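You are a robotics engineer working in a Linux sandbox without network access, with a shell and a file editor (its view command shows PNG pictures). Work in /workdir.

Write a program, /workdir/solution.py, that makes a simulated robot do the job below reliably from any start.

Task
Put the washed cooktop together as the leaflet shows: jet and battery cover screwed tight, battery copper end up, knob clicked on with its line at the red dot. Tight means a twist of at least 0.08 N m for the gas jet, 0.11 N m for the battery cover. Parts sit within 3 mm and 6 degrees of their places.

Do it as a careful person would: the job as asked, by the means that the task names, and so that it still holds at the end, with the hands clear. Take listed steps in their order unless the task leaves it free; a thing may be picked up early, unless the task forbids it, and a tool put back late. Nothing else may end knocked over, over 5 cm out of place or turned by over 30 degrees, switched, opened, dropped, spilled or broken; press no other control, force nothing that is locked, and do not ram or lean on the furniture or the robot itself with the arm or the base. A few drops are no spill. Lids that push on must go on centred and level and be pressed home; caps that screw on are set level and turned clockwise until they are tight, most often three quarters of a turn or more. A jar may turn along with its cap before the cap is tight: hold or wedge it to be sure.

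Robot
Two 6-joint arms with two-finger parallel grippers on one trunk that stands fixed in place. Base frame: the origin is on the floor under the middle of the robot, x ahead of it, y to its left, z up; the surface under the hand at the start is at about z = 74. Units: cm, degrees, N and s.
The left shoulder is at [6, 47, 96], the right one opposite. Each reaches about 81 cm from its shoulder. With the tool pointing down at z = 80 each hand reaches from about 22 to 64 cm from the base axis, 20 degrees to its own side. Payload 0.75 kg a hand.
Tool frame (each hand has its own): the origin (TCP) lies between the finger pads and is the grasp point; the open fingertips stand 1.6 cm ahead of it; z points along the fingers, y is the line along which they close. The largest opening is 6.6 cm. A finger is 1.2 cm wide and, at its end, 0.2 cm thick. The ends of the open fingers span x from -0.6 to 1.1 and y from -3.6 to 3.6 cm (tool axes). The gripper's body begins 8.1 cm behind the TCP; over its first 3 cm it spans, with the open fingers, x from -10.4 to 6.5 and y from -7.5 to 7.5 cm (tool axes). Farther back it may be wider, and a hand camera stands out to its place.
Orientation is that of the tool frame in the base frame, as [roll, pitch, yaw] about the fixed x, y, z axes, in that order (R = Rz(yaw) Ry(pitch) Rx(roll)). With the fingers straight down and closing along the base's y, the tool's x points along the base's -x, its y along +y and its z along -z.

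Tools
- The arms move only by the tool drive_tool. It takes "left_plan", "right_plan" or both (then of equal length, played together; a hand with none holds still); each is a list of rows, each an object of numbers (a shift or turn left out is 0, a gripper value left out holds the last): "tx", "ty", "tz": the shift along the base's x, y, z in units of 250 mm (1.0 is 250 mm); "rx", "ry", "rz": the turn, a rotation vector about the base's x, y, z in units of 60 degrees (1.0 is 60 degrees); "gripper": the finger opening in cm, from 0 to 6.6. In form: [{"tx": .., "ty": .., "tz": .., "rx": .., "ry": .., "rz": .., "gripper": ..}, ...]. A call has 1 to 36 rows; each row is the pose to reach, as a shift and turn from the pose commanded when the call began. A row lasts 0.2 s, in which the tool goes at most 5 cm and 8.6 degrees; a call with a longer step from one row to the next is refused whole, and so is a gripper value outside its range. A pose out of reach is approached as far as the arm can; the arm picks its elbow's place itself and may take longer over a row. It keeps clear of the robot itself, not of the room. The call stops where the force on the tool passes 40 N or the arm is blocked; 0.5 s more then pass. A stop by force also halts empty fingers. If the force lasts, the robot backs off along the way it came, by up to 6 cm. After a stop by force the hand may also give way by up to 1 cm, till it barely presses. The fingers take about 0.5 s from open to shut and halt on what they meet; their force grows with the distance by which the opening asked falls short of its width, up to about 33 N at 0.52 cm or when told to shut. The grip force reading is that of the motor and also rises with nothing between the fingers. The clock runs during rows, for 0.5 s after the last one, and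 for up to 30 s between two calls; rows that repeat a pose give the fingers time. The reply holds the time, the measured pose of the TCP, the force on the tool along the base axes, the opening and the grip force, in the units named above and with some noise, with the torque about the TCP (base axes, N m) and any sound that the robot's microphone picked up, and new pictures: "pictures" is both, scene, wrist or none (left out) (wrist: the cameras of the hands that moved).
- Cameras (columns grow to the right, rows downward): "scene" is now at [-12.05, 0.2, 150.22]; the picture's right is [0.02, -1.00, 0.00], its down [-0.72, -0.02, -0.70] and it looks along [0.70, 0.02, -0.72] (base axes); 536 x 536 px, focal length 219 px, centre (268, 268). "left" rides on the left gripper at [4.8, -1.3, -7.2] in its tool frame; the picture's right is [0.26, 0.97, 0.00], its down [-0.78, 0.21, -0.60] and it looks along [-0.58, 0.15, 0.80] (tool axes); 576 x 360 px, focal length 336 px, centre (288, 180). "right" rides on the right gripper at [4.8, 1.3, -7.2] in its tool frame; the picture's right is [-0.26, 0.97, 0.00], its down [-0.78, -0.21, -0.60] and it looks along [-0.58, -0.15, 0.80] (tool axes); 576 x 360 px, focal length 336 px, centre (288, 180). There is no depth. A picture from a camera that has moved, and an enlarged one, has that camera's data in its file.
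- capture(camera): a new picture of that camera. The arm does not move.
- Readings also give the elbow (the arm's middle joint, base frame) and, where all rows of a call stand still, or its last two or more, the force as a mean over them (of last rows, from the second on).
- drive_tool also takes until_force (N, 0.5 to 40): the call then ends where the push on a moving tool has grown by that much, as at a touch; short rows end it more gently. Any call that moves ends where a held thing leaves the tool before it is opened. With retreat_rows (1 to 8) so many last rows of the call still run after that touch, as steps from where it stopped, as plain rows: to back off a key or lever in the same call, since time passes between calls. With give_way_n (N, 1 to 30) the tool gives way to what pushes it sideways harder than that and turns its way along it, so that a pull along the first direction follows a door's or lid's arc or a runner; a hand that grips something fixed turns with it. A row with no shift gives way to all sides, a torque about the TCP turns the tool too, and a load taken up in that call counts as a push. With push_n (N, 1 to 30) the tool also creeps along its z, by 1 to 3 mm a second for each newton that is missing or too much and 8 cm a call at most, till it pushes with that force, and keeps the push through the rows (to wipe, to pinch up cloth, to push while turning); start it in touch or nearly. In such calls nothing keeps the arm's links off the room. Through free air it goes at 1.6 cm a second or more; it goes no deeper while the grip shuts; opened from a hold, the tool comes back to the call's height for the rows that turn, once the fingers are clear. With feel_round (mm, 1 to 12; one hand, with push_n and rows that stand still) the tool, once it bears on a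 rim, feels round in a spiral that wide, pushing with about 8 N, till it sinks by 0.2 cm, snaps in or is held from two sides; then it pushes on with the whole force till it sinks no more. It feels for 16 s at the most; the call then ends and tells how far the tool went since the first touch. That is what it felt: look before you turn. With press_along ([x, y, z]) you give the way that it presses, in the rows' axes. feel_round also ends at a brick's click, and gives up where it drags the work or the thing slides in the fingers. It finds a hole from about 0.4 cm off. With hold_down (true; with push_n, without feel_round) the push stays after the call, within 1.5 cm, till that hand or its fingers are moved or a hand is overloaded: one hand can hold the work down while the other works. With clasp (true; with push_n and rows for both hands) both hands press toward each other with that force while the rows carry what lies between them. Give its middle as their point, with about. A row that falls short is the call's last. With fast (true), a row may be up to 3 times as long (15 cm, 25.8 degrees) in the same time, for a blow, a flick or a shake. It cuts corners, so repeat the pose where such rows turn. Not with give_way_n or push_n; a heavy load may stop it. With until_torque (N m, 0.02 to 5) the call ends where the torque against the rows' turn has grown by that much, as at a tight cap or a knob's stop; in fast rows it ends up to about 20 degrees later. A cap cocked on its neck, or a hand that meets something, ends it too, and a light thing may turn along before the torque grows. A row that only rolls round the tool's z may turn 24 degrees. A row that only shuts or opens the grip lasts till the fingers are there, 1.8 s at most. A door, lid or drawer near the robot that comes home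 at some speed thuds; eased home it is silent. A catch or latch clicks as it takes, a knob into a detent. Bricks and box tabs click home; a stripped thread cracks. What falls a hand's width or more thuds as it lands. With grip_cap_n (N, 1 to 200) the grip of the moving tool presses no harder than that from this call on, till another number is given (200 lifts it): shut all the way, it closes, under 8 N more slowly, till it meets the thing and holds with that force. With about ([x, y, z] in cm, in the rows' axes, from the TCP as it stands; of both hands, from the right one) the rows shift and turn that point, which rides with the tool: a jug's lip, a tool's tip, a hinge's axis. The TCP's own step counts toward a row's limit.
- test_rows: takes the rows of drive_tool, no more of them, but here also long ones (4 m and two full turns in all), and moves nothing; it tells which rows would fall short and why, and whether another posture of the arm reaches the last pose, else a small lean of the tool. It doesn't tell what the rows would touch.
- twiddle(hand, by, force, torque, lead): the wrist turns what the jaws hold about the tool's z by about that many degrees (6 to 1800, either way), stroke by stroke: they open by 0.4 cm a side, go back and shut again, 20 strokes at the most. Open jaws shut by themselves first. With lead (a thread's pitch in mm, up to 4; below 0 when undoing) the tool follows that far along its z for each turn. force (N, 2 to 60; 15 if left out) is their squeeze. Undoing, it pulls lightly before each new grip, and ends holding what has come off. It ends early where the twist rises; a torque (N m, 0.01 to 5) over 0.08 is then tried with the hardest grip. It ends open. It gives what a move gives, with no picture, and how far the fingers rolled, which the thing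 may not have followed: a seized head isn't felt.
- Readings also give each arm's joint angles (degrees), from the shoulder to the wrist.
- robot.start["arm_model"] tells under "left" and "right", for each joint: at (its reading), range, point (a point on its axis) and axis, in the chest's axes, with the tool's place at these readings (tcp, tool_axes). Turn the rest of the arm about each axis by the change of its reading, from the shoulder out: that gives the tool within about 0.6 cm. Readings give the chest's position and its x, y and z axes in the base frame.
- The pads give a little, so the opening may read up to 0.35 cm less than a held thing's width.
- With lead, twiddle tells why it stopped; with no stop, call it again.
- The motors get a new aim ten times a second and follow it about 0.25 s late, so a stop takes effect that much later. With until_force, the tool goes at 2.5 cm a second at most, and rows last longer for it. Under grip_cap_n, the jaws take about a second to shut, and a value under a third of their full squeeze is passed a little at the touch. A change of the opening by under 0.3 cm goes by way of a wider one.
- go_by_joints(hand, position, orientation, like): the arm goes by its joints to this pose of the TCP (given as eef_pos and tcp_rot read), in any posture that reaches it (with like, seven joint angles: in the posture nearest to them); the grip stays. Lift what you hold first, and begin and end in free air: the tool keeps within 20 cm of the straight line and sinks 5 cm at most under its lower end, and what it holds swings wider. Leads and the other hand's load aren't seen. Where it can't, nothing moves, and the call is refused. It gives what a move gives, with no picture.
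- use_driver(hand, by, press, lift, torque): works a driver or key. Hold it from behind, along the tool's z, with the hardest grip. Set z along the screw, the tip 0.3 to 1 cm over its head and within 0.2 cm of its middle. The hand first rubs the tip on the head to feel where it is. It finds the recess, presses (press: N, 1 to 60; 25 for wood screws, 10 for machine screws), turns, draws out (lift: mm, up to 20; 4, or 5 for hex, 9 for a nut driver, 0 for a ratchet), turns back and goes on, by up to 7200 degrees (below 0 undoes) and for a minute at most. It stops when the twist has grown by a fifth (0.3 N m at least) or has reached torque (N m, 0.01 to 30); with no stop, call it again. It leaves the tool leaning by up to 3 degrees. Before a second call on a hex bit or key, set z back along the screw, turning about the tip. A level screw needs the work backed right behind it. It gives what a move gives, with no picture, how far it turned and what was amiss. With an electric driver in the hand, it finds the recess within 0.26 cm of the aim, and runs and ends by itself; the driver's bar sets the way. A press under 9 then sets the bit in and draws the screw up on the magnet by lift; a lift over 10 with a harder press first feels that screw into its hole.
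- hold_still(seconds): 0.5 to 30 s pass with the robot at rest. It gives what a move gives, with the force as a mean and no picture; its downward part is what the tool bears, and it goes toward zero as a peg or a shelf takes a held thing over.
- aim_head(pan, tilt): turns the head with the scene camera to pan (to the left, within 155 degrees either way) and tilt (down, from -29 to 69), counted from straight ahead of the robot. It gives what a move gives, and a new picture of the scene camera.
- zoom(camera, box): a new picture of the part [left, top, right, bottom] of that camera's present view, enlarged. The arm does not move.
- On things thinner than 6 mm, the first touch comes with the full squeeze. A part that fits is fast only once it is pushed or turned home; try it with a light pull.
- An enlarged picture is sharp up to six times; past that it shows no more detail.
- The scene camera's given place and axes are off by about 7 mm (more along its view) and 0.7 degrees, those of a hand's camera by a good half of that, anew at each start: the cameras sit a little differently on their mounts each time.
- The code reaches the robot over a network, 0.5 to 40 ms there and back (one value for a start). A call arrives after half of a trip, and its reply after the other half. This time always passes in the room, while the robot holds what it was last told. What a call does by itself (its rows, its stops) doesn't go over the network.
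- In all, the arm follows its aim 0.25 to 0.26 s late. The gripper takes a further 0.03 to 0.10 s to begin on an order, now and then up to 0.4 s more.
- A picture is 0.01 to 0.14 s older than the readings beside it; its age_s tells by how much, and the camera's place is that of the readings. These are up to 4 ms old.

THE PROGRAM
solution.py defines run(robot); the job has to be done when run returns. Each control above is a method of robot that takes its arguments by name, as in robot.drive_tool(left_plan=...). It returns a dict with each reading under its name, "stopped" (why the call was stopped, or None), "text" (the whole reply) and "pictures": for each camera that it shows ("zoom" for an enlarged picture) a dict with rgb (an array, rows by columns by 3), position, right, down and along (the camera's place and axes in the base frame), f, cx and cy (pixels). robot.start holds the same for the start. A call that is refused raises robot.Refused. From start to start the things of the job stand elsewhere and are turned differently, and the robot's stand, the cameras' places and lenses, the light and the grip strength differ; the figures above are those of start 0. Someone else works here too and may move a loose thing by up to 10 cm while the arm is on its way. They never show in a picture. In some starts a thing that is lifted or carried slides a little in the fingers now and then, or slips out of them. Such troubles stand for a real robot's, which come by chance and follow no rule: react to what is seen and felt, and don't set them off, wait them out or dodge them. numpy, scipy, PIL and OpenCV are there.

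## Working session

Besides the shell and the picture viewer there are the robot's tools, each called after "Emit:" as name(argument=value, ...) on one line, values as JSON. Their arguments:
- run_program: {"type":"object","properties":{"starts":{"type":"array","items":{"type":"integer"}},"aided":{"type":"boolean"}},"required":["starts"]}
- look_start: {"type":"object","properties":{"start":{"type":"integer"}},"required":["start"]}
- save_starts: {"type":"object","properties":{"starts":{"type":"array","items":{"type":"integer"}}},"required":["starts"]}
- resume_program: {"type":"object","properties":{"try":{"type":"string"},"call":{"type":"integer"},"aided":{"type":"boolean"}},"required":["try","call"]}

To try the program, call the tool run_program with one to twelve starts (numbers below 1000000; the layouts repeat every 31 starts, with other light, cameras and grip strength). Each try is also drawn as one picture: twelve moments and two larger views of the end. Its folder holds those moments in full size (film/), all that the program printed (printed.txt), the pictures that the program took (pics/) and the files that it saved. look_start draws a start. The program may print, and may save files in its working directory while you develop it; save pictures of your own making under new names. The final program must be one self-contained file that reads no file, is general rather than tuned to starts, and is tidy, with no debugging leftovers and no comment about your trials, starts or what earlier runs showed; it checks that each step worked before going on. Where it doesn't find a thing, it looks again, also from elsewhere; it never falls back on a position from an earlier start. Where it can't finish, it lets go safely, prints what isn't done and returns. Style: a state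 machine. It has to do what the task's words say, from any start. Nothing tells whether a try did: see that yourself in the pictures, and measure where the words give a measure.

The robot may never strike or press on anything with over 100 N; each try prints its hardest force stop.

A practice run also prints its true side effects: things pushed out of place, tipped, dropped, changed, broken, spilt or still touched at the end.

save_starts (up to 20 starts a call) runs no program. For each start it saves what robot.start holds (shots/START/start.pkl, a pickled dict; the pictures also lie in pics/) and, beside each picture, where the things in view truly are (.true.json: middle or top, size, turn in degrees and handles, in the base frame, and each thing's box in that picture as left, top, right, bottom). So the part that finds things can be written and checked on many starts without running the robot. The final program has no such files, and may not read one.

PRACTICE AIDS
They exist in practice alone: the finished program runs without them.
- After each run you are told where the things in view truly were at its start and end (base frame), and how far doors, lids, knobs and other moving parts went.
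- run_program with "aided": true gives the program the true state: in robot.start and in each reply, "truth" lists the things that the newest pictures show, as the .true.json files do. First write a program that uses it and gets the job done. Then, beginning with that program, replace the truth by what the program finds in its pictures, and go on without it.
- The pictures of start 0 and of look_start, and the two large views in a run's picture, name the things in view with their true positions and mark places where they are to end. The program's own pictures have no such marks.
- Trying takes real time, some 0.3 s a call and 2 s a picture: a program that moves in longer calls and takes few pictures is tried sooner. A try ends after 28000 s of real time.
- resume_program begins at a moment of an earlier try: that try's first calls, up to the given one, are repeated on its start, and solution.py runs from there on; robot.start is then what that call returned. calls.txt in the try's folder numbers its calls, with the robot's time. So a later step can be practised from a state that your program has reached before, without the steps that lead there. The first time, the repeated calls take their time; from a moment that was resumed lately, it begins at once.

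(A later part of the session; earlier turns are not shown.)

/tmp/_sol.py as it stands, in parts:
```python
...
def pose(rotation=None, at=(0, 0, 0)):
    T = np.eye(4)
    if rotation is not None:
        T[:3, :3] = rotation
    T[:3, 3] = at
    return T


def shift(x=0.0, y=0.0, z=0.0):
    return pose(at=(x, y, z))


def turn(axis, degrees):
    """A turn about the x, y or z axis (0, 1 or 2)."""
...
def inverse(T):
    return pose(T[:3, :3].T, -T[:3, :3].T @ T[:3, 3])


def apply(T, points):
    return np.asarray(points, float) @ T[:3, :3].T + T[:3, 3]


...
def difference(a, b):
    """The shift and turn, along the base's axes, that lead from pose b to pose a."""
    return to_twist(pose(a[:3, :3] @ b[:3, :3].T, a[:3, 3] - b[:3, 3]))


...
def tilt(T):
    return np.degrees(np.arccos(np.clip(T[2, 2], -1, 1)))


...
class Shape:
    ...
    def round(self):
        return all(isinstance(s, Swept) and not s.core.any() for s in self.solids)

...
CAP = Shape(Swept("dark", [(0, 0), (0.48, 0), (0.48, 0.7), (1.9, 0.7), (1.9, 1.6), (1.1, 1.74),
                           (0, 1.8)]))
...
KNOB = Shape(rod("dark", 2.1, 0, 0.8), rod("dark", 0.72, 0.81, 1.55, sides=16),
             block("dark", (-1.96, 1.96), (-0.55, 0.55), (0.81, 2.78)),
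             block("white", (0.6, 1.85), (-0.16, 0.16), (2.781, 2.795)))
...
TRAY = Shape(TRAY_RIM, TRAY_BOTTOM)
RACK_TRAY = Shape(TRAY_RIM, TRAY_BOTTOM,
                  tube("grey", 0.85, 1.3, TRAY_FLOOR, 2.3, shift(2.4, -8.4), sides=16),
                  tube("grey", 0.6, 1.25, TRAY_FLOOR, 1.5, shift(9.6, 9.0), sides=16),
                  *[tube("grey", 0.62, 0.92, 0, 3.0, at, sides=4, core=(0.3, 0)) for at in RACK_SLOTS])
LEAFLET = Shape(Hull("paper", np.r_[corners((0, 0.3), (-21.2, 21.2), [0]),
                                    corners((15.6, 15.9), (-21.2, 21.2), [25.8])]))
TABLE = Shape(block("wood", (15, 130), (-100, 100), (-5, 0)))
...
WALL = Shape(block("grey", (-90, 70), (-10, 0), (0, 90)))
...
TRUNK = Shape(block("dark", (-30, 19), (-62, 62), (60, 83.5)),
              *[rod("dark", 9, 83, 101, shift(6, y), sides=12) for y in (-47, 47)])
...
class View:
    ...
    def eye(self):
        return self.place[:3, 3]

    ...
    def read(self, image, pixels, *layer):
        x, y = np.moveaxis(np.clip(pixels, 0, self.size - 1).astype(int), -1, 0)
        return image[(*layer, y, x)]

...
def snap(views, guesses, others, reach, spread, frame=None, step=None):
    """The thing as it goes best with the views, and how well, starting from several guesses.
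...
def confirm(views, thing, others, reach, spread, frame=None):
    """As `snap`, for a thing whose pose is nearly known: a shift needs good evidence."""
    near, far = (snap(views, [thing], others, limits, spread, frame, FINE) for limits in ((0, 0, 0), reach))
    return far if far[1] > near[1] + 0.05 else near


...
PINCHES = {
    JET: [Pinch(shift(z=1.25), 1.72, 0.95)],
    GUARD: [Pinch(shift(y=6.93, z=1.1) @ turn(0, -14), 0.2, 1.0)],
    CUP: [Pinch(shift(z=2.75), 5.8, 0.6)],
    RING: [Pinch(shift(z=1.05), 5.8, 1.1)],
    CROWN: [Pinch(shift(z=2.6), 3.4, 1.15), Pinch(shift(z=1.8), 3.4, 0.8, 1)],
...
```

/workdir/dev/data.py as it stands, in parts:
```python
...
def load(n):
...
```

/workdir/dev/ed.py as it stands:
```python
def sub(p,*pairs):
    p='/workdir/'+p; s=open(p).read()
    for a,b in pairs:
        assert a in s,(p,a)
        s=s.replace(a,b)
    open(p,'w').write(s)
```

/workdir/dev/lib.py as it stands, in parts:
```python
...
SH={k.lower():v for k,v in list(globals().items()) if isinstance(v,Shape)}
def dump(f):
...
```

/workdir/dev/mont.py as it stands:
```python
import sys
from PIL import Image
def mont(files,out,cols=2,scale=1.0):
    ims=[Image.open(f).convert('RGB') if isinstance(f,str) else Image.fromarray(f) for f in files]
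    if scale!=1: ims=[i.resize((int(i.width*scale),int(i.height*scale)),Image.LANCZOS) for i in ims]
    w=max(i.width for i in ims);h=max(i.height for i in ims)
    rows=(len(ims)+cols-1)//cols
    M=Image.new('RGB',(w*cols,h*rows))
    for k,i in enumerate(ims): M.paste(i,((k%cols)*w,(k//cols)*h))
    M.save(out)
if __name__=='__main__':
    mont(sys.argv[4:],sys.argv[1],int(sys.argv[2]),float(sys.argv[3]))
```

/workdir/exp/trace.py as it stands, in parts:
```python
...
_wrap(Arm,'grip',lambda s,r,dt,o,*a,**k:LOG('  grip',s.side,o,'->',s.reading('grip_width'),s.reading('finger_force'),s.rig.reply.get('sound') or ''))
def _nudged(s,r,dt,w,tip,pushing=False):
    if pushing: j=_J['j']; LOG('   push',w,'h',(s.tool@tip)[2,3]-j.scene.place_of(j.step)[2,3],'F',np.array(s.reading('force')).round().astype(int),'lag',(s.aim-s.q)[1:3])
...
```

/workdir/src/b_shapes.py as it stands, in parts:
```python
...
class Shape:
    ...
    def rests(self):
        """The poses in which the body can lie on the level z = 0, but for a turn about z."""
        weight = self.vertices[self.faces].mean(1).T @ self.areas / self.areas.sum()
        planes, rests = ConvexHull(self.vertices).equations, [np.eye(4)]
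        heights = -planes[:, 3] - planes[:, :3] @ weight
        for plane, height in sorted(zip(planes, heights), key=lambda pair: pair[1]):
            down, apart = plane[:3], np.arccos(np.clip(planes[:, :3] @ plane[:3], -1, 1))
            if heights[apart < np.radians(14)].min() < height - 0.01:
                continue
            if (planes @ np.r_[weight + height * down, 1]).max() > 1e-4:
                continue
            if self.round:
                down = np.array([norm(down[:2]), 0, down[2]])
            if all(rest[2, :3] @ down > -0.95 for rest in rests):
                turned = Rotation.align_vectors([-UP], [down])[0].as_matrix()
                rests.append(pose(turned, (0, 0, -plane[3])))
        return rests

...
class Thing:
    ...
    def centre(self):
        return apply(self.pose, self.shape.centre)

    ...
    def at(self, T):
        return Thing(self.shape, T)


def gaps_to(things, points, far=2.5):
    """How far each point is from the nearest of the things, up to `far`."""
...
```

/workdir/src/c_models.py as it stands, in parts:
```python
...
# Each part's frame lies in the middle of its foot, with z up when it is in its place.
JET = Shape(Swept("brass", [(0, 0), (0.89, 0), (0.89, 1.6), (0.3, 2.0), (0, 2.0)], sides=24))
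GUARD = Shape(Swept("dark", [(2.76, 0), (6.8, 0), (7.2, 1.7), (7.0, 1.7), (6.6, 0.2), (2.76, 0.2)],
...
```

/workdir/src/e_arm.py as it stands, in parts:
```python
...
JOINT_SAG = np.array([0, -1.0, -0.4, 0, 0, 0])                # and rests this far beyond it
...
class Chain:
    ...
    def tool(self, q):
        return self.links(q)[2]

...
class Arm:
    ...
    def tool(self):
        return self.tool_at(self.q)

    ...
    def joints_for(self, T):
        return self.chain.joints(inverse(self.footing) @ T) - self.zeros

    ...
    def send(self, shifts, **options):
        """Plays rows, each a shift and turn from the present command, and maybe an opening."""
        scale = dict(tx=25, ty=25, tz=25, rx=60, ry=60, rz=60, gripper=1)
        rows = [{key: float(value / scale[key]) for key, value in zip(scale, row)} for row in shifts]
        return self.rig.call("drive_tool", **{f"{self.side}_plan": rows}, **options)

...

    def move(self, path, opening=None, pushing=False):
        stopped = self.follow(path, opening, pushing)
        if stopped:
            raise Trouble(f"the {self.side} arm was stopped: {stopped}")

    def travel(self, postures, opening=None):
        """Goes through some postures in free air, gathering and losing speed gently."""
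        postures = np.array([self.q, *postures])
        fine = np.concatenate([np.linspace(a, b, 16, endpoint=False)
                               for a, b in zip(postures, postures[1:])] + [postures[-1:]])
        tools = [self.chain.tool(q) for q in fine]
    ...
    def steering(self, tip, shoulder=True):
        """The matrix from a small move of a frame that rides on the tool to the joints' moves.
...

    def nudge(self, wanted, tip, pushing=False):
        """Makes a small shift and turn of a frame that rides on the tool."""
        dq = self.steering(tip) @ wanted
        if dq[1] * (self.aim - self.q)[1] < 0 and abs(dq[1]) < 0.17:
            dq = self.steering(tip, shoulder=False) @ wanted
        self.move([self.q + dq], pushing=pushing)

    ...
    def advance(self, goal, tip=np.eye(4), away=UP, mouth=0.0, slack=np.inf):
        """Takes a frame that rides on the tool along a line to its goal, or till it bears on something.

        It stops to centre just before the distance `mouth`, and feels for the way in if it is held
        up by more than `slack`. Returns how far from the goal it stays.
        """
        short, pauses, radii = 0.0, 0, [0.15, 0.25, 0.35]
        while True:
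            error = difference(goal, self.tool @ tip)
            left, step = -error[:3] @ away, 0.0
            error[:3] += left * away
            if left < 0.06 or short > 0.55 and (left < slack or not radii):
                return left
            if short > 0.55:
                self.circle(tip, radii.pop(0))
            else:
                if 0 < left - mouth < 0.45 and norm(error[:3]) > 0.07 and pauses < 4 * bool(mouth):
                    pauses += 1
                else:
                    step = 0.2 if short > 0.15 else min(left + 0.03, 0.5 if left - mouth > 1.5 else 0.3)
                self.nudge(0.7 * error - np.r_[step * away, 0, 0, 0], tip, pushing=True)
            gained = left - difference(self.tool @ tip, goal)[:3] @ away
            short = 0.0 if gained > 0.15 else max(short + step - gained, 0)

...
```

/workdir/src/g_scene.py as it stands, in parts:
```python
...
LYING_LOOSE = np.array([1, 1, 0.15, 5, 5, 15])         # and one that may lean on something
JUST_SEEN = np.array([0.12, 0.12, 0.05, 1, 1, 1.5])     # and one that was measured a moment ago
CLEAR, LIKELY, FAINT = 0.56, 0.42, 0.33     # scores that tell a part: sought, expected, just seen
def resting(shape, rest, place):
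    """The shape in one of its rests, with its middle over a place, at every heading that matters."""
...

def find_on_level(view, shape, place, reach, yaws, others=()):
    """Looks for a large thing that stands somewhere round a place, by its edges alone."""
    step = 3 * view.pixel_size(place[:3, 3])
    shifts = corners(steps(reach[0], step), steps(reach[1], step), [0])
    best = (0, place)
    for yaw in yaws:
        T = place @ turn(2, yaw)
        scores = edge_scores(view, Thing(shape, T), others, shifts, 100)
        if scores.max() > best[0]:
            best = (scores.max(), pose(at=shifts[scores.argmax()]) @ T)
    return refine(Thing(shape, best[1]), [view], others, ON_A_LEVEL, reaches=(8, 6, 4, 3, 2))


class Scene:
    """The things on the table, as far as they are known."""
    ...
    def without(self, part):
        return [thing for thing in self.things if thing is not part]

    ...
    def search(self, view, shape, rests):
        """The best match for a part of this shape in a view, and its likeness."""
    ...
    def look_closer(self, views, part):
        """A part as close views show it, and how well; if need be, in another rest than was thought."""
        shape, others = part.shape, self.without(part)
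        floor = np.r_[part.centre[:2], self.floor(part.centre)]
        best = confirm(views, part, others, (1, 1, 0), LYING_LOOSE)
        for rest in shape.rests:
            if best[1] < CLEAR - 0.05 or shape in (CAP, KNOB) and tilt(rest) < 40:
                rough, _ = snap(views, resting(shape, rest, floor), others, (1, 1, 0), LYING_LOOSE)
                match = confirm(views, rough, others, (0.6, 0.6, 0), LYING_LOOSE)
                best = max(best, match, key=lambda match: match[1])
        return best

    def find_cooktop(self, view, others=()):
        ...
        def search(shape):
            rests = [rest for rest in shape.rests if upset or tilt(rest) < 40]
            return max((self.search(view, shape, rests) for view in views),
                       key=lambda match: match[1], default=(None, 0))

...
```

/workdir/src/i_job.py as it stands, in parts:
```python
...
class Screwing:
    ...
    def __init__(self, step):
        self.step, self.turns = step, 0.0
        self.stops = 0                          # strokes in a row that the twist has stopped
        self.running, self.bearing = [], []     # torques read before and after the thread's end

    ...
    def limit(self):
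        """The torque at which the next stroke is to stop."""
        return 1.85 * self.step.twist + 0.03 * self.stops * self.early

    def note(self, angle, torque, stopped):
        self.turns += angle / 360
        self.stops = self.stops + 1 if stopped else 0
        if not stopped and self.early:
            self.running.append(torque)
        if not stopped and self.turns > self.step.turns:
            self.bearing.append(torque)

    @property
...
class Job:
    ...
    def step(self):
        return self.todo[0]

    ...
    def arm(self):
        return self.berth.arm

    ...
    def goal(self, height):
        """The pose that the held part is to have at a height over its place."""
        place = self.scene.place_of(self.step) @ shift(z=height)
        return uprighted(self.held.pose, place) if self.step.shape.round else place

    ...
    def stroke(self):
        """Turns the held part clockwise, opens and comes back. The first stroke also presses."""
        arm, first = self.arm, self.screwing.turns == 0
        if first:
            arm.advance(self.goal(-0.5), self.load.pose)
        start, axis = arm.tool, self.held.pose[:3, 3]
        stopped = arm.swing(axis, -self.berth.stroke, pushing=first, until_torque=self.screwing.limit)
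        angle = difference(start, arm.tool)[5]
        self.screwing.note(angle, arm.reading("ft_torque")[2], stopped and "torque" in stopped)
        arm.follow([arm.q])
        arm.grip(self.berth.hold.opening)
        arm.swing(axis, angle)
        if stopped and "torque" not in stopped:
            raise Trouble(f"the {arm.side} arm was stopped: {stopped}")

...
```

View /tmp/m.jpg

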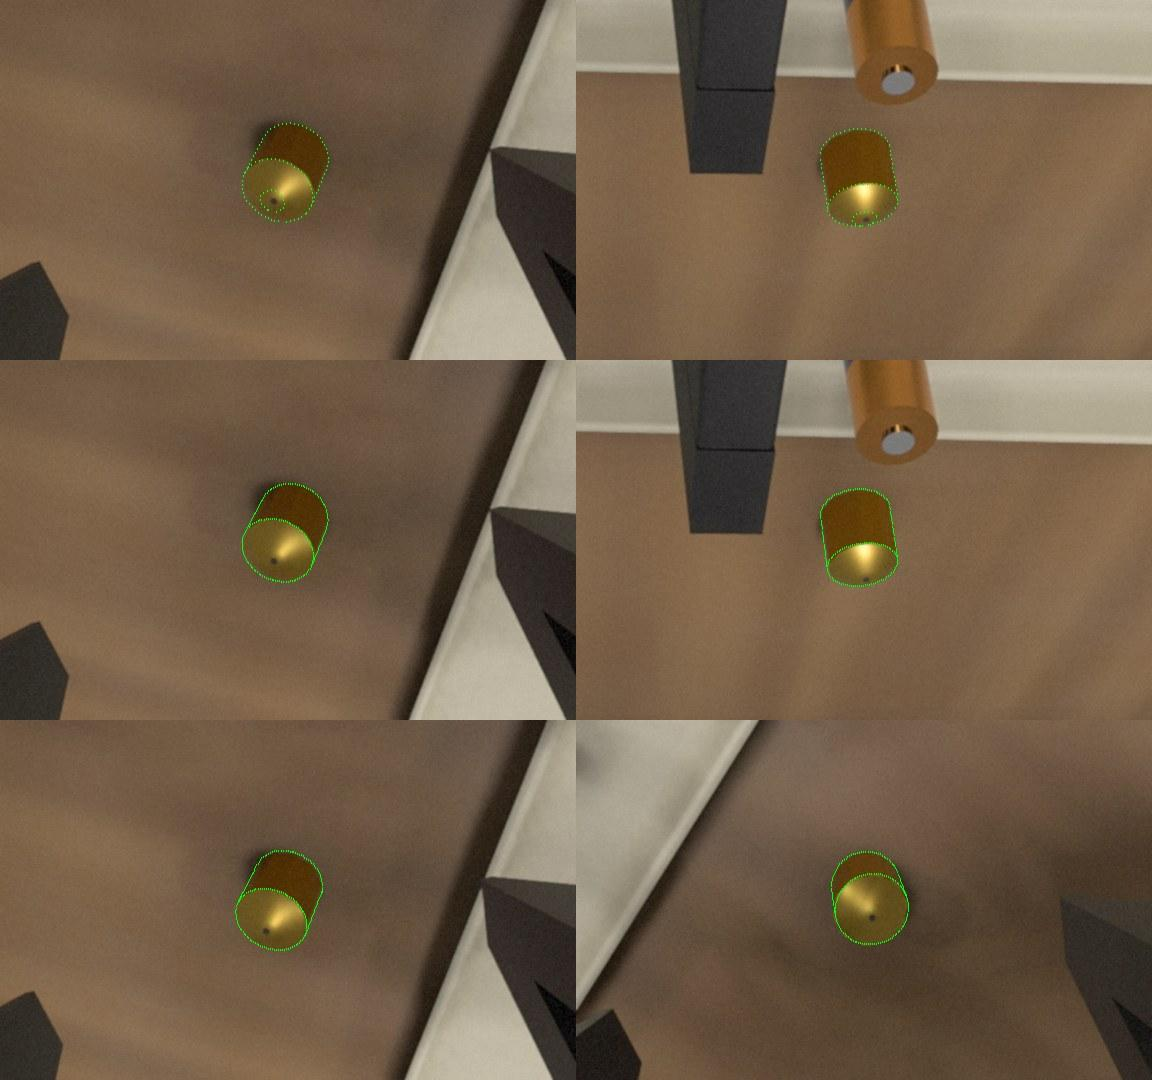

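```bash
cd /workdir && grep -n "CHOOSE burner cap" runs/024_start110/trace.txt | head; awk '/CHOOSE burner cap/{f=1} /CHOOSE pan support 1/{f=0} f' runs/024_start110/trace.txt | grep -v "  reg \|     search" | cut -c1-175 | head -90
```

```text
313: 794.9 CHOOSE burner cap
337: 841.0 CHOOSE burner cap
361: 881.6 CHOOSE burner cap
 794.9 CHOOSE burner cap
 812.7   snap o022_choose_cap.jpg score 0.72 moved [-0.1  -0.13 -0.02 -0.18  0.22  0.  ] at [ 68.72 -18.17  74.88] tilt 0.28
 812.7   snap o023_choose_cap.jpg score 0.72 moved [ 0.   -0.   -0.   -0.02 -0.    0.  ] at [ 68.72 -18.17  74.88] tilt 0.29
 812.7   snap o024_choose_cap.jpg score 0.38 moved [ 0.03  0.   -0.05  0.09  1.15 -0.18] at [ 68.83 -18.22  74.83] tilt 22.46
 812.7 PICK burner cap q2=49 right str0 pinch0 lean35 az33 cost1.3
 820.6   snap o025_pick_cap.jpg score 0.73 moved [ 0.03  0.06 -0.01  0.02 -0.34  0.  ] at [ 68.74 -18.12  74.87] tilt 0.22
 821.7    push [ 0.19  0.11 -0.46 -0.3  -0.34 -0.32] h -7.33 F [2 1 4] lag [0.93 0.28]
 822.6    push [ 0.21  0.14 -0.43 -0.08  0.29  0.15] h -7.79 F [-1 -1  3] lag [0.9  0.25]
 823.6    push [ 0.25  0.16 -0.4  -0.13  1.05  0.06] h -8.11 F [4 2 4] lag [0.96 0.13]
 824.5    push [ 0.22  0.13 -0.43 -0.74  1.73  0.65] h -8.57 F [-10  -6   4] lag [ 1.09 -0.48]
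 825.4    push [ 0.28  0.24 -0.35 -0.71  2.21  0.53] h -8.99 F [-15  -7   6] lag [ 1.01 -0.32]
 826.4    push [ 0.22  0.15 -0.18 -0.87  2.68  0.73] h -9.15 F [-14  -7   6] lag [ 0.96 -0.25]
 827.3    push [ 0.16  0.11 -0.23 -1.09  3.14  0.6 ] h -9.3 F [-9 -4  5] lag [ 0.98 -0.37]
 828.2    push [ 0.11  0.06 -0.28 -1.47  3.56  0.51] h -9.44 F [-17  -7   6] lag [ 1.06 -0.35]
 829.2    push [ 0.04  0.14 -0.29 -1.3   3.74  0.91] h -9.5 F [-16  -8   7] lag [ 1.23 -0.3 ]
 830.1    push [-0.04  0.08 -0.24 -1.51  3.66  0.94] h -9.5 F [-12  -6   8] lag [ 1.41 -0.32]
 831.0    push [-0.07  0.08 -0.25 -1.28  3.61  0.68] h -9.54 F [-15  -9  10] lag [ 1.63 -0.51]
 832.0    push [-0.06  0.09 -0.25 -1.4   3.4   0.9 ] h -9.54 F [-15  -8  10] lag [ 1.78 -0.43]
 832.0   advance left 0.31 dt 11.4
 833.9   grip right 4.9 -> 4.87 0.1 
 835.8 TROUBLE the fingers meet something on their way to the burner cap
 835.8 RECOVER burner cap
 835.8 SURVEY burner cap
 841.0   found [('support', [39.7, -24.7, 78.6], 0), ('support', [45.7, -24.7, 78.6], 0), ('support', [51.7, -24.7, 78.6], 0), ('support', [39.8, -37.8, 78.6], 0), ('support',
 841.0 CHOOSE burner cap
 852.4   snap o026_choose_cap.jpg score 0.66 moved [-0.14 -0.14  0.01 -0.61  0.17  0.  ] at [ 68.7  -18.17  74.89] tilt 0.89
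 852.4   snap o027_choose_cap.jpg score 0.65 moved [ 0.   -0.   -0.   -0.01  0.01 -0.  ] at [ 68.69 -18.17  74.9 ] tilt 0.96
 852.4   snap o028_choose_cap.jpg score 0.38 moved [ 0.08  0.02 -0.04 -0.4  -1.44 -0.43] at [ 68.82 -18.13  74.75] tilt 30.12
 852.4 PICK burner cap q2=57 right str0 pinch0 lean41 az30 cost1.7
 860.2   snap o029_pick_cap.jpg score 0.69 moved [ 0.01  0.03 -0.02  0.36 -0.62  0.01] at [ 68.7  -18.14  74.88] tilt 0.47
 862.3    push [ 0.31  0.16 -0.36  0.24 -0.47  0.02] h -7.52 F [3 1 4] lag [1.02 0.23]
 863.2    push [ 0.11  0.14 -0.52 -0.08  1.    0.28] h -8.11 F [-6 -3  4] lag [ 0.92 -0.22]
 864.1    push [ 0.28  0.16 -0.39 -0.29  1.23  0.46] h -8.58 F [-7 -2  4] lag [ 0.84 -0.28]
 865.1    push [ 0.34  0.17 -0.33 -0.53  1.93  0.19] h -8.97 F [-13  -5   5] lag [ 0.91 -0.5 ]
 866.0    push [ 0.21  0.22 -0.14 -0.83  2.42  0.81] h -9.12 F [-13  -5   6] lag [ 0.82 -0.56]
 867.0    push [ 0.16  0.18 -0.2  -1.07  2.94  0.71] h -9.21 F [-14  -6   6] lag [ 0.89 -0.51]
 867.9    push [ 0.13  0.1  -0.25 -1.05  3.05  0.58] h -9.26 F [-14  -5   7] lag [ 1.19 -0.85]
 868.8    push [ 0.05  0.05 -0.21 -1.13  3.17  0.53] h -9.35 F [-14  -6   8] lag [ 1.21 -0.84]
 869.8    push [ 0.02  0.07 -0.22 -1.38  2.88  0.72] h -9.39 F [-14  -7   8] lag [ 1.32 -0.66]
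 870.7    push [ 0.01  0.05 -0.23 -1.02  2.66  0.6 ] h -9.46 F [-14  -7   9] lag [ 1.39 -0.69]
 871.7    push [-0.    0.04 -0.25 -1.11  2.6   0.63] h -9.52 F [-10  -4   9] lag [ 1.37 -0.22]
 872.6    push [-0.01  0.02 -0.27 -1.02  2.26  0.39] h -9.56 F [-14  -7   9] lag [ 1.52 -0.22]
 872.6   advance left 0.32 dt 11.3
 874.5   grip right 4.9 -> 4.85 0.1 
 876.4 TROUBLE the fingers meet something on their way to the burner cap
 876.4 RECOVER burner cap
 876.4 SURVEY burner cap
 881.6   found [('support', [39.5, -24.9, 78.6], 0), ('support', [45.5, -24.8, 78.6], 0), ('support', [51.5, -24.8, 78.6], 0), ('support', [39.6, -37.9, 78.6], 0), ('support',
 881.6 CHOOSE burner cap
 893.0   snap o030_choose_cap.jpg score 0.71 moved [-0.1  -0.14  0.    0.48 -0.46  0.  ] at [ 68.68 -18.19  74.9 ] tilt 0.25
 893.0   snap o031_choose_cap.jpg score 0.7 moved [-0. -0.  0. -0.  0. -0.] at [ 68.68 -18.19  74.9 ] tilt 0.23
 893.0   snap o032_choose_cap.jpg score 0.38 moved [ 0.06  0.   -0.03 -0.46 -1.37 -0.49] at [ 68.79 -18.15  74.73] tilt 29.97
 893.0 PICK burner cap q2=47 right str0 pinch0 lean35 az40 cost2.1
 900.3   snap o033_pick_cap.jpg score 0.69 moved [ 0.03  0.04 -0.02  0.02 -0.25  0.  ] at [ 68.71 -18.15  74.87] tilt 0.33
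 902.3    push [ 0.26  0.17 -0.39  0.11 -0.19  0.17] h -7.69 F [5 2 3] lag [0.8  0.27]
 903.3    push [ 0.18  0.2  -0.42 -0.12  0.9   0.45] h -7.84 F [0 0 3] lag [1.  0.3]
 904.2    push [ 0.11  0.17 -0.48 -0.46  1.5   0.61] h -8.38 F [-1  0  4] lag [0.95 0.27]
 905.2    push [ 0.22  0.22 -0.39 -0.39  1.96  0.45] h -8.89 F [-15  -8   5] lag [ 0.92 -0.38]
 906.1    push [ 0.31  0.   -0.2  -0.57  2.38  0.81] h -8.88 F [1 2 2] lag [ 0.87 -0.22]
 907.0    push [ 0.06 -0.02 -0.35 -0.81  3.32  0.93] h -9.04 F [-6 -2  6] lag [ 1.15 -0.5 ]
 908.0    push [ 0.03 -0.02 -0.24 -0.85  3.37  0.95] h -9.24 F [-17  -6   6] lag [ 1.19 -0.55]
 908.9    push [ 0.13  0.07 -0.27 -1.03  3.08  0.97] h -9.4 F [-9 -3  6] lag [ 1.21 -0.47]
 909.9    push [ 0.04  0.14 -0.28 -1.02  3.37  1.16] h -9.5 F [-17  -7   7] lag [ 1.19 -0.22]
 910.8    push [-0.02  0.15 -0.31 -1.01  3.51  1.09] h -9.55 F [-16  -8   9] lag [ 1.48 -0.32]
 911.7    push [-0.06  0.12 -0.23 -1.24  3.26  1.18] h -9.54 F [-13  -7  11] lag [ 1.76 -0.63]
 912.7    push [-0.08  0.13 -0.23 -1.28  3.22  1.2 ] h -9.65 F [-14  -7  10] lag [ 1.62 -0.22]
 913.6    push [-0.1   0.14 -0.24 -1.19  3.02  1.31] h -9.64 F [-14  -9  10] lag [ 1.69 -0.22]
 913.6   advance left 0.17 dt 12.2
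 916.8   grip right 0 -> 3.65 33.1 
 919.0 CARRY burner cap
 924.3 ALIGN burner cap q2=56 right str0 pinch0 lean36 az40 cost0.4
 934.2   snap o034_align_cap.jpg score 0.65 moved [ 0.03  0.13  0.01 -1.14 -1.2   0.  ] at [55.01 -0.91 88.91] tilt 1.39
 934.2   misplacement [0.14 1.91 1.39]
 936.7   settle right [ 0.   -0.04 -0.14 -0.2   0.16 -0.1 ] dt 2.5
 936.7 INSERT burner cap
 937.7    push [-0.    0.03 -0.3   0.14 -0.11 -0.  ] h 1.13 F [2 3 4] lag [0.8  0.52]
 938.6    push [-0.07 -0.01  0.    0.04 -0.   -0.04] h 1.05 F [-6 -4  1] lag [ 0.81 -0.43]
 939.5    push [ 0.02 -0.05  0.   -0.08 -0.21 -0.06] h 1.03 F [-6 -4  0] lag [ 0.75 -0.33]
 940.5    push [ 0.02 -0.04  0.   -0.03 -0.27  0.  ] h 0.89 F [-14 -15  -2] lag [ 0.55 -0.03]
 941.4    push [-0.    0.1   0.    0.35 -0.43  0.27] h 0.99 F [0 0 2] lag [0.65 0.22]
 942.4    push [-0.07  0.02 -0.3   0.18 -0.07  0.05] h 0.8 F [-5 -4  2] lag [0.86 0.26]
 943.3    push [-0.02 -0.04 -0.3   0.18 -0.06 -0.13] h 0.53 F [ 0 -2  2] lag [0.88 0.22]
 944.2    push [-0.01 -0.05 -0.3  -0.05 -0.24  0.26] h 0.07 F [-10 -10   0] lag [0.8  0.51]
 944.2   advance left -0.03 dt 7.5
 944.2 CHECK burner cap
 946.1   grip right 4.9 -> 4.85 0.1 
 948.0   snap o035_check_cap.jpg score 0.71 moved [ 0.02 -0.05 -0.09 -0.14 -0.86  0.01] at [55.08 -1.05 86.98] tilt 0.71
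 948.0   misplacement [ 0.07 -0.02  0.71]
```

```bash
cd /workdir && cp -r src /tmp/src_024 && cat > /tmp/e1.py <<'EOF'
exec(open('/workdir/dev/ed.py').read())
sub('src/c_models.py',
 ('[(0, 0), (0.89, 0), (0.89, 1.6), (0.3, 2.0), (0, 2.0)]','[(0, 0), (0.89, 0), (0.89, 1.6), (0, 2.04)]'))
sub('src/e_arm.py',
 ('''    def nudge(self, wanted, tip, pushing=False):
        """Makes a small shift and turn of a frame that rides on the tool."""
        dq = self.steering(tip) @ wanted
        if dq[1] * (self.aim - self.q)[1] < 0 and abs(dq[1]) < 0.17:
            dq = self.steering(tip, shoulder=False) @ wanted
''','''    def nudge(self, wanted, tip, pushing=False, stride=(0, 0, 0)):
        """Makes a small shift and turn of a frame that rides on the tool, and a stride of the arm."""
        whole = self.joints_for(shift(*stride) @ self.tool) - self.q
        dq = whole + self.steering(tip) @ wanted
        if dq[1] * (self.aim - self.q)[1] < 0 and abs(dq[1]) < 0.17:
            dq = whole + self.steering(tip, shoulder=False) @ wanted
'''),
 ('''                self.nudge(0.7 * error - np.r_[step * away, 0, 0, 0], tip, pushing=True)
''','''                x, y, z = -step * away
                self.nudge(0.7 * error + (0, 0, z, 0, 0, 0), tip, pushing=True, stride=(x, y, 0))
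'''),
 ('''    def move(self, path, opening=None, pushing=False):''','''    def relax(self):
        """Takes the command back to where the arm stands, so that no motor pulls."""
        q = self.q
        row = difference(self.chain.tool(q + JOINT_SAG), self.chain.tool(self.aim + JOINT_SAG))
        self.aim = self.q - JOINT_SAG if self.send([row] * 2)["stopped"] else q

    def move(self, path, opening=None, pushing=False):'''))
sub('src/i_job.py',
 ('''        self.stops = 0                          # strokes in a row that the twist has stopped
''','''        self.stops = 0                          # strokes that the twist has stopped since it ran free
'''),
 ('''        """The torque at which the next stroke is to stop."""
        return 1.85 * self.step.twist + 0.03 * self.stops * self.early
''','''        """The torque at which the next stroke is to stop; it sinks while the fingers slip sooner."""
        margin = max(1.85 - 0.2 * len(self.bearing), 1.25)
        return margin * self.step.twist + 0.03 * self.stops * self.early
'''),
 ('''        self.stops = self.stops + 1 if stopped else 0
        if not stopped and self.early:
            self.running.append(torque)
        if not stopped and self.turns > self.step.turns:
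            self.bearing.append(torque)
''','''        if stopped:
            self.stops += 1
        elif self.early:
            self.stops = 0
            self.running.append(torque)
        elif self.turns > self.step.turns:
            self.bearing.append(torque)
'''),
 ('''            arm.advance(self.goal(-0.5), self.load.pose)
''','''            arm.advance(self.goal(-0.5), self.load.pose)
        else:
            arm.relax()
'''))
EOF
python3 /tmp/e1.py && sed -i 's/def _nudged(s,r,dt,w,tip,pushing=False):/def _nudged(s,r,dt,w,tip,pushing=False,stride=None):/' exp/trace.py && cat > /tmp/t1.py <<'EOF'
exec(open('/workdir/dev/lib.py').read())
for n,S in SH.items():
    if S in PINCHES: print(n,[ (round(tilt(r)),round(apply(r,S.centre)[2],2)) for r in S.rests])
D=dump('/workdir/runs/024_start104/o025*.pkl')
print(D['g'][0].centre,tilt(D['g'][0].pose),D['t'].centre,len(D['v']),[k for k in D])
EOF
python3 /tmp/t1.py
```

```text
jet [(0, np.float64(1.02)), (90, np.float64(0.89)), (154, np.float64(0.91)), (180, np.float64(1.02))]
guard [(0, np.float64(0.85)), (180, np.float64(0.85))]
cup [(0, np.float64(1.9)), (180, np.float64(1.9)), (69, np.float64(2.56))]
ring [(0, np.float64(0.7)), (180, np.float64(0.7)), (90, np.float64(2.9))]
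crown [(0, np.float64(1.5)), (180, np.float64(1.5)), (90, np.float64(1.7)), (56, np.float64(1.8))]
cap [(0, np.float64(0.9)), (177, np.float64(0.9)), (26, np.float64(1.02)), (90, np.float64(1.9))]
support [(0, np.float64(4.2)), (90, np.float64(0.5)), (90, np.float64(0.5)), (90, np.float64(3.09)), (58, np.float64(0.9)), (179, np.float64(4.17))]
battery [(0, np.float64(2.5)), (90, np.float64(0.7)), (164, np.float64(2.48))]
knob [(0, np.float64(1.4)), (128, np.float64(1.28)), (128, np.float64(1.28)), (180, np.float64(1.39)), (94, np.float64(2.05)), (94, np.float64(2.05))]
cover [(0, np.float64(1.3)), (180, np.float64(1.3)), (90, np.float64(1.48))]
[ 62.99 -22.49  75.3 ] 0.056458528078273375 [ 62.72 -22.26  75.39] 2 ['views', 'guesses', 'shape', 'found', 'W', 'things', 'hands', 'v', 'g', 't', 'o']
```

```bash
cd /workdir && cat > /tmp/e2.py <<'EOF'
exec(open('/workdir/dev/ed.py').read())
sub('src/b_shapes.py',
 ('planes, rests = ConvexHull(self.vertices).equations, [np.eye(4)]','planes, rests = ConvexHull(self.vertices.round(3)).equations, [np.eye(4)]'),
 ('.max() > 1e-4:','.max() > 2e-3:'))
sub('src/g_scene.py',
 ('''JUST_SEEN = np''','''PROPPED = np.array([0.6, 0.6, 0.6, 10, 10, 10])        # and one that may lie on something
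JUST_SEEN = np'''),
 ('''def find_on_level(''','''def tipped(thing, angle):
    """A thing as it is, and tipped about its middle to eight sides."""
    axes = [pose(at=thing.centre) @ turn(2, side) for side in range(0, 360, 45)]
    return [thing] + [thing.at(axis @ turn(1, angle) @ inverse(axis) @ thing.pose) for axis in axes]


def find_on_level('''),
 ('''        """A part as close views show it, and how well; if need be, in another rest than was thought."""
        shape, others = part.shape, self.without(part)
        floor = np.r_[part.centre[:2], self.floor(part.centre)]
        best = confirm(views, part, others, (1, 1, 0), LYING_LOOSE)
        for rest in shape.rests:
            if best[1] < CLEAR - 0.05 or shape in (CAP, KNOB) and tilt(rest) < 40:
                rough, _ = snap(views, resting(shape, rest, floor), others, (1, 1, 0), LYING_LOOSE)
                match = confirm(views, rough, others, (0.6, 0.6, 0), LYING_LOOSE)
                best = max(best, match, key=lambda match: match[1])
        return best
''','''        """A part as close views show it, and how well; it may lie otherwise than was thought."""
        shape, others, matches = part.shape, self.without(part), []
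        floor = np.r_[part.centre[:2], self.floor(part.centre)]

        def consider(guess, reach):
            thing, score = confirm(views, guess, others, (reach, reach, 0), LYING_LOOSE)
            sunk_or_afloat = max(abs(gaps_to(others, thing.probes, 1).min()) - 0.25, 0)
            matches.append((thing, score - 0.3 * sunk_or_afloat - 0.04 * (tilt(thing.pose) > 40)))
            matches.sort(key=lambda match: -match[1])

        consider(part, 1.0)
        for rest in shape.rests:
            if matches[0][1] < CLEAR or shape in (CAP, KNOB) and tilt(rest) < 40:
                guesses = resting(shape, rest, floor)
                consider(snap(views, guesses, others, (1, 1, 0), LYING_LOOSE)[0], 0.6)
        for guess, _ in matches[:4] if matches[0][1] < CLEAR else []:
            for angle in (24, 12):
                guess, _ = snap(views, tipped(guess, angle), others, (1, 1, 1), PROPPED)
            consider(guess, 0.4)
        return matches[0]
'''))
EOF
python3 /tmp/e2.py && python3 /tmp/t1.py | head -10 && cat > dev/lc.py <<'EOF'
# look_closer offline on dumps:  lc.py glob-of-run-dirs [only-low]
exec(open('/workdir/dev/lib.py').read())
import os
def scene_of(D):
    sc=Scene(D['W']); sc.furniture=[t for t in D['o'] if t.shape in(TABLE,TRUNK,WALL,LEAFLET)]; sc.trays=[t for t in D['o'] if t.shape in(TRAY,RACK_TRAY)]
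    sc.loose=[t for t in D['o'] if t.shape in PINCHES]; return sc
def firsts(d):
    out=[];new=False
    for l in open(d+'/trace.txt'):
        if ' CHOOSE ' in l: new=True
        m=re.search(r'snap (o\d+_choose\w+).jpg score (\S+)',l)
        if m and new: out.append([m.group(1),float(m.group(2)),float(m.group(2))]); new=False
        elif m: out[-1][2]=max(out[-1][2],float(m.group(2)))
    return out
if __name__=='__main__':
  for d in sorted(glob.glob('/workdir/runs/'+sys.argv[1])):
    for name,s0,s1 in firsts(d):
        if s0>float(sys.argv[2]): continue
        D=dump(d+'/'+name+'.pkl'); sc=scene_of(D); t=time.time()
        p,s=sc.look_closer(D['v'],D['g'][0])
        print(os.path.basename(d),name,'old',s0,s1,'new %.2f'%s,'tilt %.0f'%tilt(p.pose),'was %.0f'%tilt(D['t'].pose),'dpos',p.centre-D['t'].centre,'gap %.2f'%gaps_to(D['o'],p.probes,1).min(),'%.0fs'%(time.time()-t),flush=True)
EOF
timeout 560 python3 dev/lc.py '024_start104' 0.58
```

```text
jet [(0, np.float64(1.02)), (90, np.float64(0.89)), (154, np.float64(0.91))]
guard [(0, np.float64(0.85)), (180, np.float64(0.85))]
cup [(0, np.float64(1.9)), (180, np.float64(1.9)), (69, np.float64(2.56))]
ring [(0, np.float64(0.7)), (180, np.float64(0.7)), (90, np.float64(2.9))]
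crown [(0, np.float64(1.5)), (180, np.float64(1.5)), (90, np.float64(1.7)), (56, np.float64(1.8))]
cap [(0, np.float64(0.9)), (177, np.float64(0.9)), (26, np.float64(1.02)), (90, np.float64(1.9))]
support [(0, np.float64(4.2)), (90, np.float64(0.5)), (90, np.float64(0.5)), (90, np.float64(3.09)), (58, np.float64(0.9)), (179, np.float64(4.17))]
battery [(0, np.float64(2.5)), (90, np.float64(0.7)), (164, np.float64(2.48))]
knob [(0, np.float64(1.4)), (128, np.float64(1.28)), (128, np.float64(1.28)), (180, np.float64(1.39)), (94, np.float64(2.05)), (94, np.float64(2.05))]
cover [(0, np.float64(1.3)), (180, np.float64(1.3)), (90, np.float64(1.48)), (135, np.float64(1.87))]
024_start104 o001_choose_jet old 0.55 0.55 new 0.64 tilt 2 was 2 dpos [-0. -0.  0.] gap 0.03 0s
024_start104 o025_choose_cap old 0.38 0.39 new 0.61 tilt 2 was 2 dpos [-0.25 -0.08  0.45] gap -0.12 11s
024_start104 o030_choose_cap old 0.17 0.17 new 0.13 tilt 87 was 87 dpos [0. 0. 0.] gap 0.04 7s
024_start104 o035_choose_cap old 0.2 0.22 new 0.25 tilt 25 was 23 dpos [-0.98  0.9  -0.05] gap -0.02 10s
024_start104 o040_choose_cap old 0.06 0.16 new 0.12 tilt 95 was 26 dpos [0.31 0.25 0.78] gap -0.14 8s
024_start104 o045_choose_cap old 0.11 0.32 new 0.57 tilt 2 was 26 dpos [-1.   -3.07  0.75] gap -0.15 9s
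024_start104 o050_choose_cap old 0.01 0.07 new 0.03 tilt 90 was 27 dpos [1.01 0.94 0.91] gap -0.27 10s
024_start104 o055_choose_cap old 0.21 0.29 new 0.21 tilt 60 was 25 dpos [-1.78 -0.59  1.81] gap -0.45 10s
024_start104 o060_choose_cap old 0.19 0.24 new 0.18 tilt 90 was 28 dpos [-0.29 -0.14  0.82] gap -0.18 8s
024_start104 o065_choose_cap old 0.21 0.22 new 0.20 tilt 55 was 89 dpos [ 1.39 -0.03 -0.28] gap -0.01 9s
```

```bash
cd /workdir && (timeout 560 python3 dev/lc.py '024_start1[01][!4]' 0.6 > /tmp/a.txt & timeout 560 python3 dev/lc.py '023_start*' 0.6 > /tmp/b.txt; wait); cat /tmp/a.txt /tmp/b.txt | cut -c1-140
```

```text
024_start101 o050_choose_battery old 0.56 0.56 new 0.56 tilt 0 was 0 dpos [0. 0. 0.] gap 0.02 0s
024_start102 o001_choose_jet old 0.58 0.58 new 0.65 tilt 0 was 0 dpos [-0.    0.    0.01] gap 0.01 0s
024_start102 o053_choose_battery old 0.51 0.51 new 0.51 tilt 1 was 1 dpos [0. 0. 0.] gap 0.06 8s
024_start102 o061_choose_knob old 0.02 0.03 new 0.03 tilt 6 was 2 dpos [ 1.22  0.78 -0.04] gap -0.19 13s
024_start105 o001_choose_jet old 0.53 0.53 new 0.58 tilt 1 was 0 dpos [-0.01  0.01 -0.  ] gap -0.02 0s
024_start105 o054_choose_battery old 0.58 0.58 new 0.58 tilt 0 was 0 dpos [0. 0. 0.] gap 0.06 0s
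024_start107 o001_choose_jet old 0.56 0.56 new 0.64 tilt 1 was 1 dpos [-0.  0.  0.] gap 0.00 0s
024_start107 o054_choose_battery old 0.51 0.52 new 0.52 tilt 1 was 1 dpos [ 0. -0.  0.] gap 0.06 9s
024_start108 o012_choose_cup old 0.58 0.58 new 0.58 tilt 0 was 0 dpos [0. 0. 0.] gap -0.01 0s
024_start108 o053_choose_battery old 0.57 0.57 new 0.57 tilt 0 was 0 dpos [0. 0. 0.] gap 0.01 0s
024_start108 o062_choose_cover old 0.6 0.6 new 0.60 tilt 1 was 1 dpos [0. 0. 0.] gap -0.03 0s
024_start109 o001_choose_jet old 0.57 0.57 new 0.62 tilt 0 was 0 dpos [ 0.  0. -0.] gap -0.01 0s
024_start109 o019_choose_crown old 0.58 0.58 new 0.58 tilt 0 was 0 dpos [0. 0. 0.] gap 0.02 0s
024_start109 o054_choose_battery old 0.57 0.57 new 0.57 tilt 0 was 0 dpos [0. 0. 0.] gap -0.01 0s
024_start109 o064_choose_cover old 0.57 0.57 new 0.57 tilt 2 was 2 dpos [0. 0. 0.] gap -0.04 0s
024_start110 o061_choose_battery old 0.36 0.5 new 0.50 tilt 0 was 0 dpos [-0.14  0.02  0.1 ] gap 0.19 8s
024_start111 o001_choose_jet old 0.59 0.59 new 0.64 tilt 1 was 1 dpos [-0. -0.  0.] gap -0.02 0s
024_start111 o050_choose_battery old 0.59 0.59 new 0.59 tilt 1 was 1 dpos [0. 0. 0.] gap -0.02 0s
024_start112 o061_choose_battery old 0.57 0.57 new 0.57 tilt 0 was 0 dpos [0. 0. 0.] gap 0.04 0s
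024_start112 o071_choose_cover old 0.6 0.6 new 0.60 tilt 1 was 1 dpos [0. 0. 0.] gap -0.05 0s
024_start113 o049_choose_battery old 0.6 0.6 new 0.60 tilt 1 was 1 dpos [0. 0. 0.] gap 0.04 0s
023_start1 o001_choose_jet old 0.58 0.58 new 0.64 tilt 0 was 0 dpos [-0.  0.  0.] gap -0.02 0s
023_start1 o053_choose_battery old 0.51 0.51 new 0.55 tilt 3 was 0 dpos [ 0.1  -0.13 -0.13] gap -0.09 7s
023_start1 o061_choose_knob old 0.57 0.57 new 0.57 tilt 0 was 0 dpos [0. 0. 0.] gap 0.02 1s
023_start1 o067_choose_cover old 0.59 0.59 new 0.59 tilt 1 was 1 dpos [0. 0. 0.] gap -0.06 0s
023_start10 o001_choose_jet old 0.53 0.53 new 0.59 tilt 1 was 1 dpos [0. 0. 0.] gap 0.08 0s
023_start10 o047_choose_support old 0.58 0.58 new 0.58 tilt 0 was 0 dpos [0. 0. 0.] gap -0.00 0s
023_start10 o057_choose_battery old 0.49 0.49 new 0.50 tilt 1 was 1 dpos [ 0. -0. -0.] gap 0.07 8s
023_start10 o066_choose_knob old 0.56 0.56 new 0.56 tilt 2 was 2 dpos [-0. -0.  0.] gap 0.03 1s
023_start10 o071_choose_cover old 0.57 0.57 new 0.57 tilt 1 was 1 dpos [0. 0. 0.] gap -0.06 0s
023_start13 o001_choose_jet old 0.58 0.58 new 0.67 tilt 1 was 1 dpos [0. 0. 0.] gap -0.10 0s
023_start13 o049_choose_support old 0.59 0.59 new 0.59 tilt 1 was 1 dpos [0. 0. 0.] gap 0.02 0s
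023_start13 o053_choose_battery old 0.54 0.54 new 0.54 tilt 3 was 3 dpos [-0.   -0.    0.01] gap -0.02 7s
023_start13 o057_choose_knob old 0.59 0.59 new 0.59 tilt 1 was 1 dpos [0. 0. 0.] gap -0.07 1s
023_start2 o001_choose_jet old 0.58 0.58 new 0.63 tilt 1 was 1 dpos [-0.  0.  0.] gap -0.06 0s
023_start2 o010_choose_cup old 0.58 0.58 new 0.58 tilt 0 was 0 dpos [0. 0. 0.] gap 0.02 0s
023_start2 o051_choose_battery old 0.54 0.54 new 0.56 tilt 0 was 0 dpos [-0.  0.  0.] gap -0.00 8s
023_start2 o061_choose_cover old 0.6 0.6 new 0.60 tilt 1 was 1 dpos [0. 0. 0.] gap -0.04 0s
023_start26 o059_choose_knob old 0.57 0.59 new 0.59 tilt 0 was 0 dpos [-0. -0.  0.] gap -0.05 1s
023_start26 o064_choose_cover old 0.55 0.55 new 0.59 tilt 1 was 1 dpos [-0.02 -0.05  0.02] gap -0.00 0s
023_start3 o001_choose_jet old 0.6 0.6 new 0.67 tilt 0 was 1 dpos [-0.  0.  0.] gap -0.01 0s
023_start3 o012_choose_cup old 0.6 0.6 new 0.60 tilt 1 was 1 dpos [0. 0. 0.] gap -0.02 0s
023_start3 o055_choose_battery old 0.56 0.56 new 0.56 tilt 1 was 1 dpos [0. 0. 0.] gap -0.01 8s
023_start30 o001_choose_jet old 0.59 0.59 new 0.66 tilt 1 was 1 dpos [-0. -0.  0.] gap 0.10 0s
023_start30 o023_choose_cap old 0.52 0.61 new 0.60 tilt 35 was 33 dpos [-0.19 -0.08  0.18] gap 0.09 2s
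023_start30 o057_choose_battery old 0.58 0.58 new 0.58 tilt 2 was 2 dpos [0. 0. 0.] gap -0.01 0s
023_start30 o061_choose_knob old 0.6 0.6 new 0.60 tilt 0 was 0 dpos [ 0.  0. -0.] gap 0.09 2s
023_start30 o066_choose_cover old 0.6 0.6 new 0.60 tilt 4 was 4 dpos [0. 0. 0.] gap -0.16 0s
023_start5 o001_choose_jet old 0.59 0.59 new 0.66 tilt 1 was 1 dpos [ 0.   -0.   -0.01] gap -0.10 0s
023_start5 o057_choose_battery old 0.45 0.45 new 0.48 tilt 6 was 1 dpos [-0.01 -0.13  0.3 ] gap 0.26 8s
```

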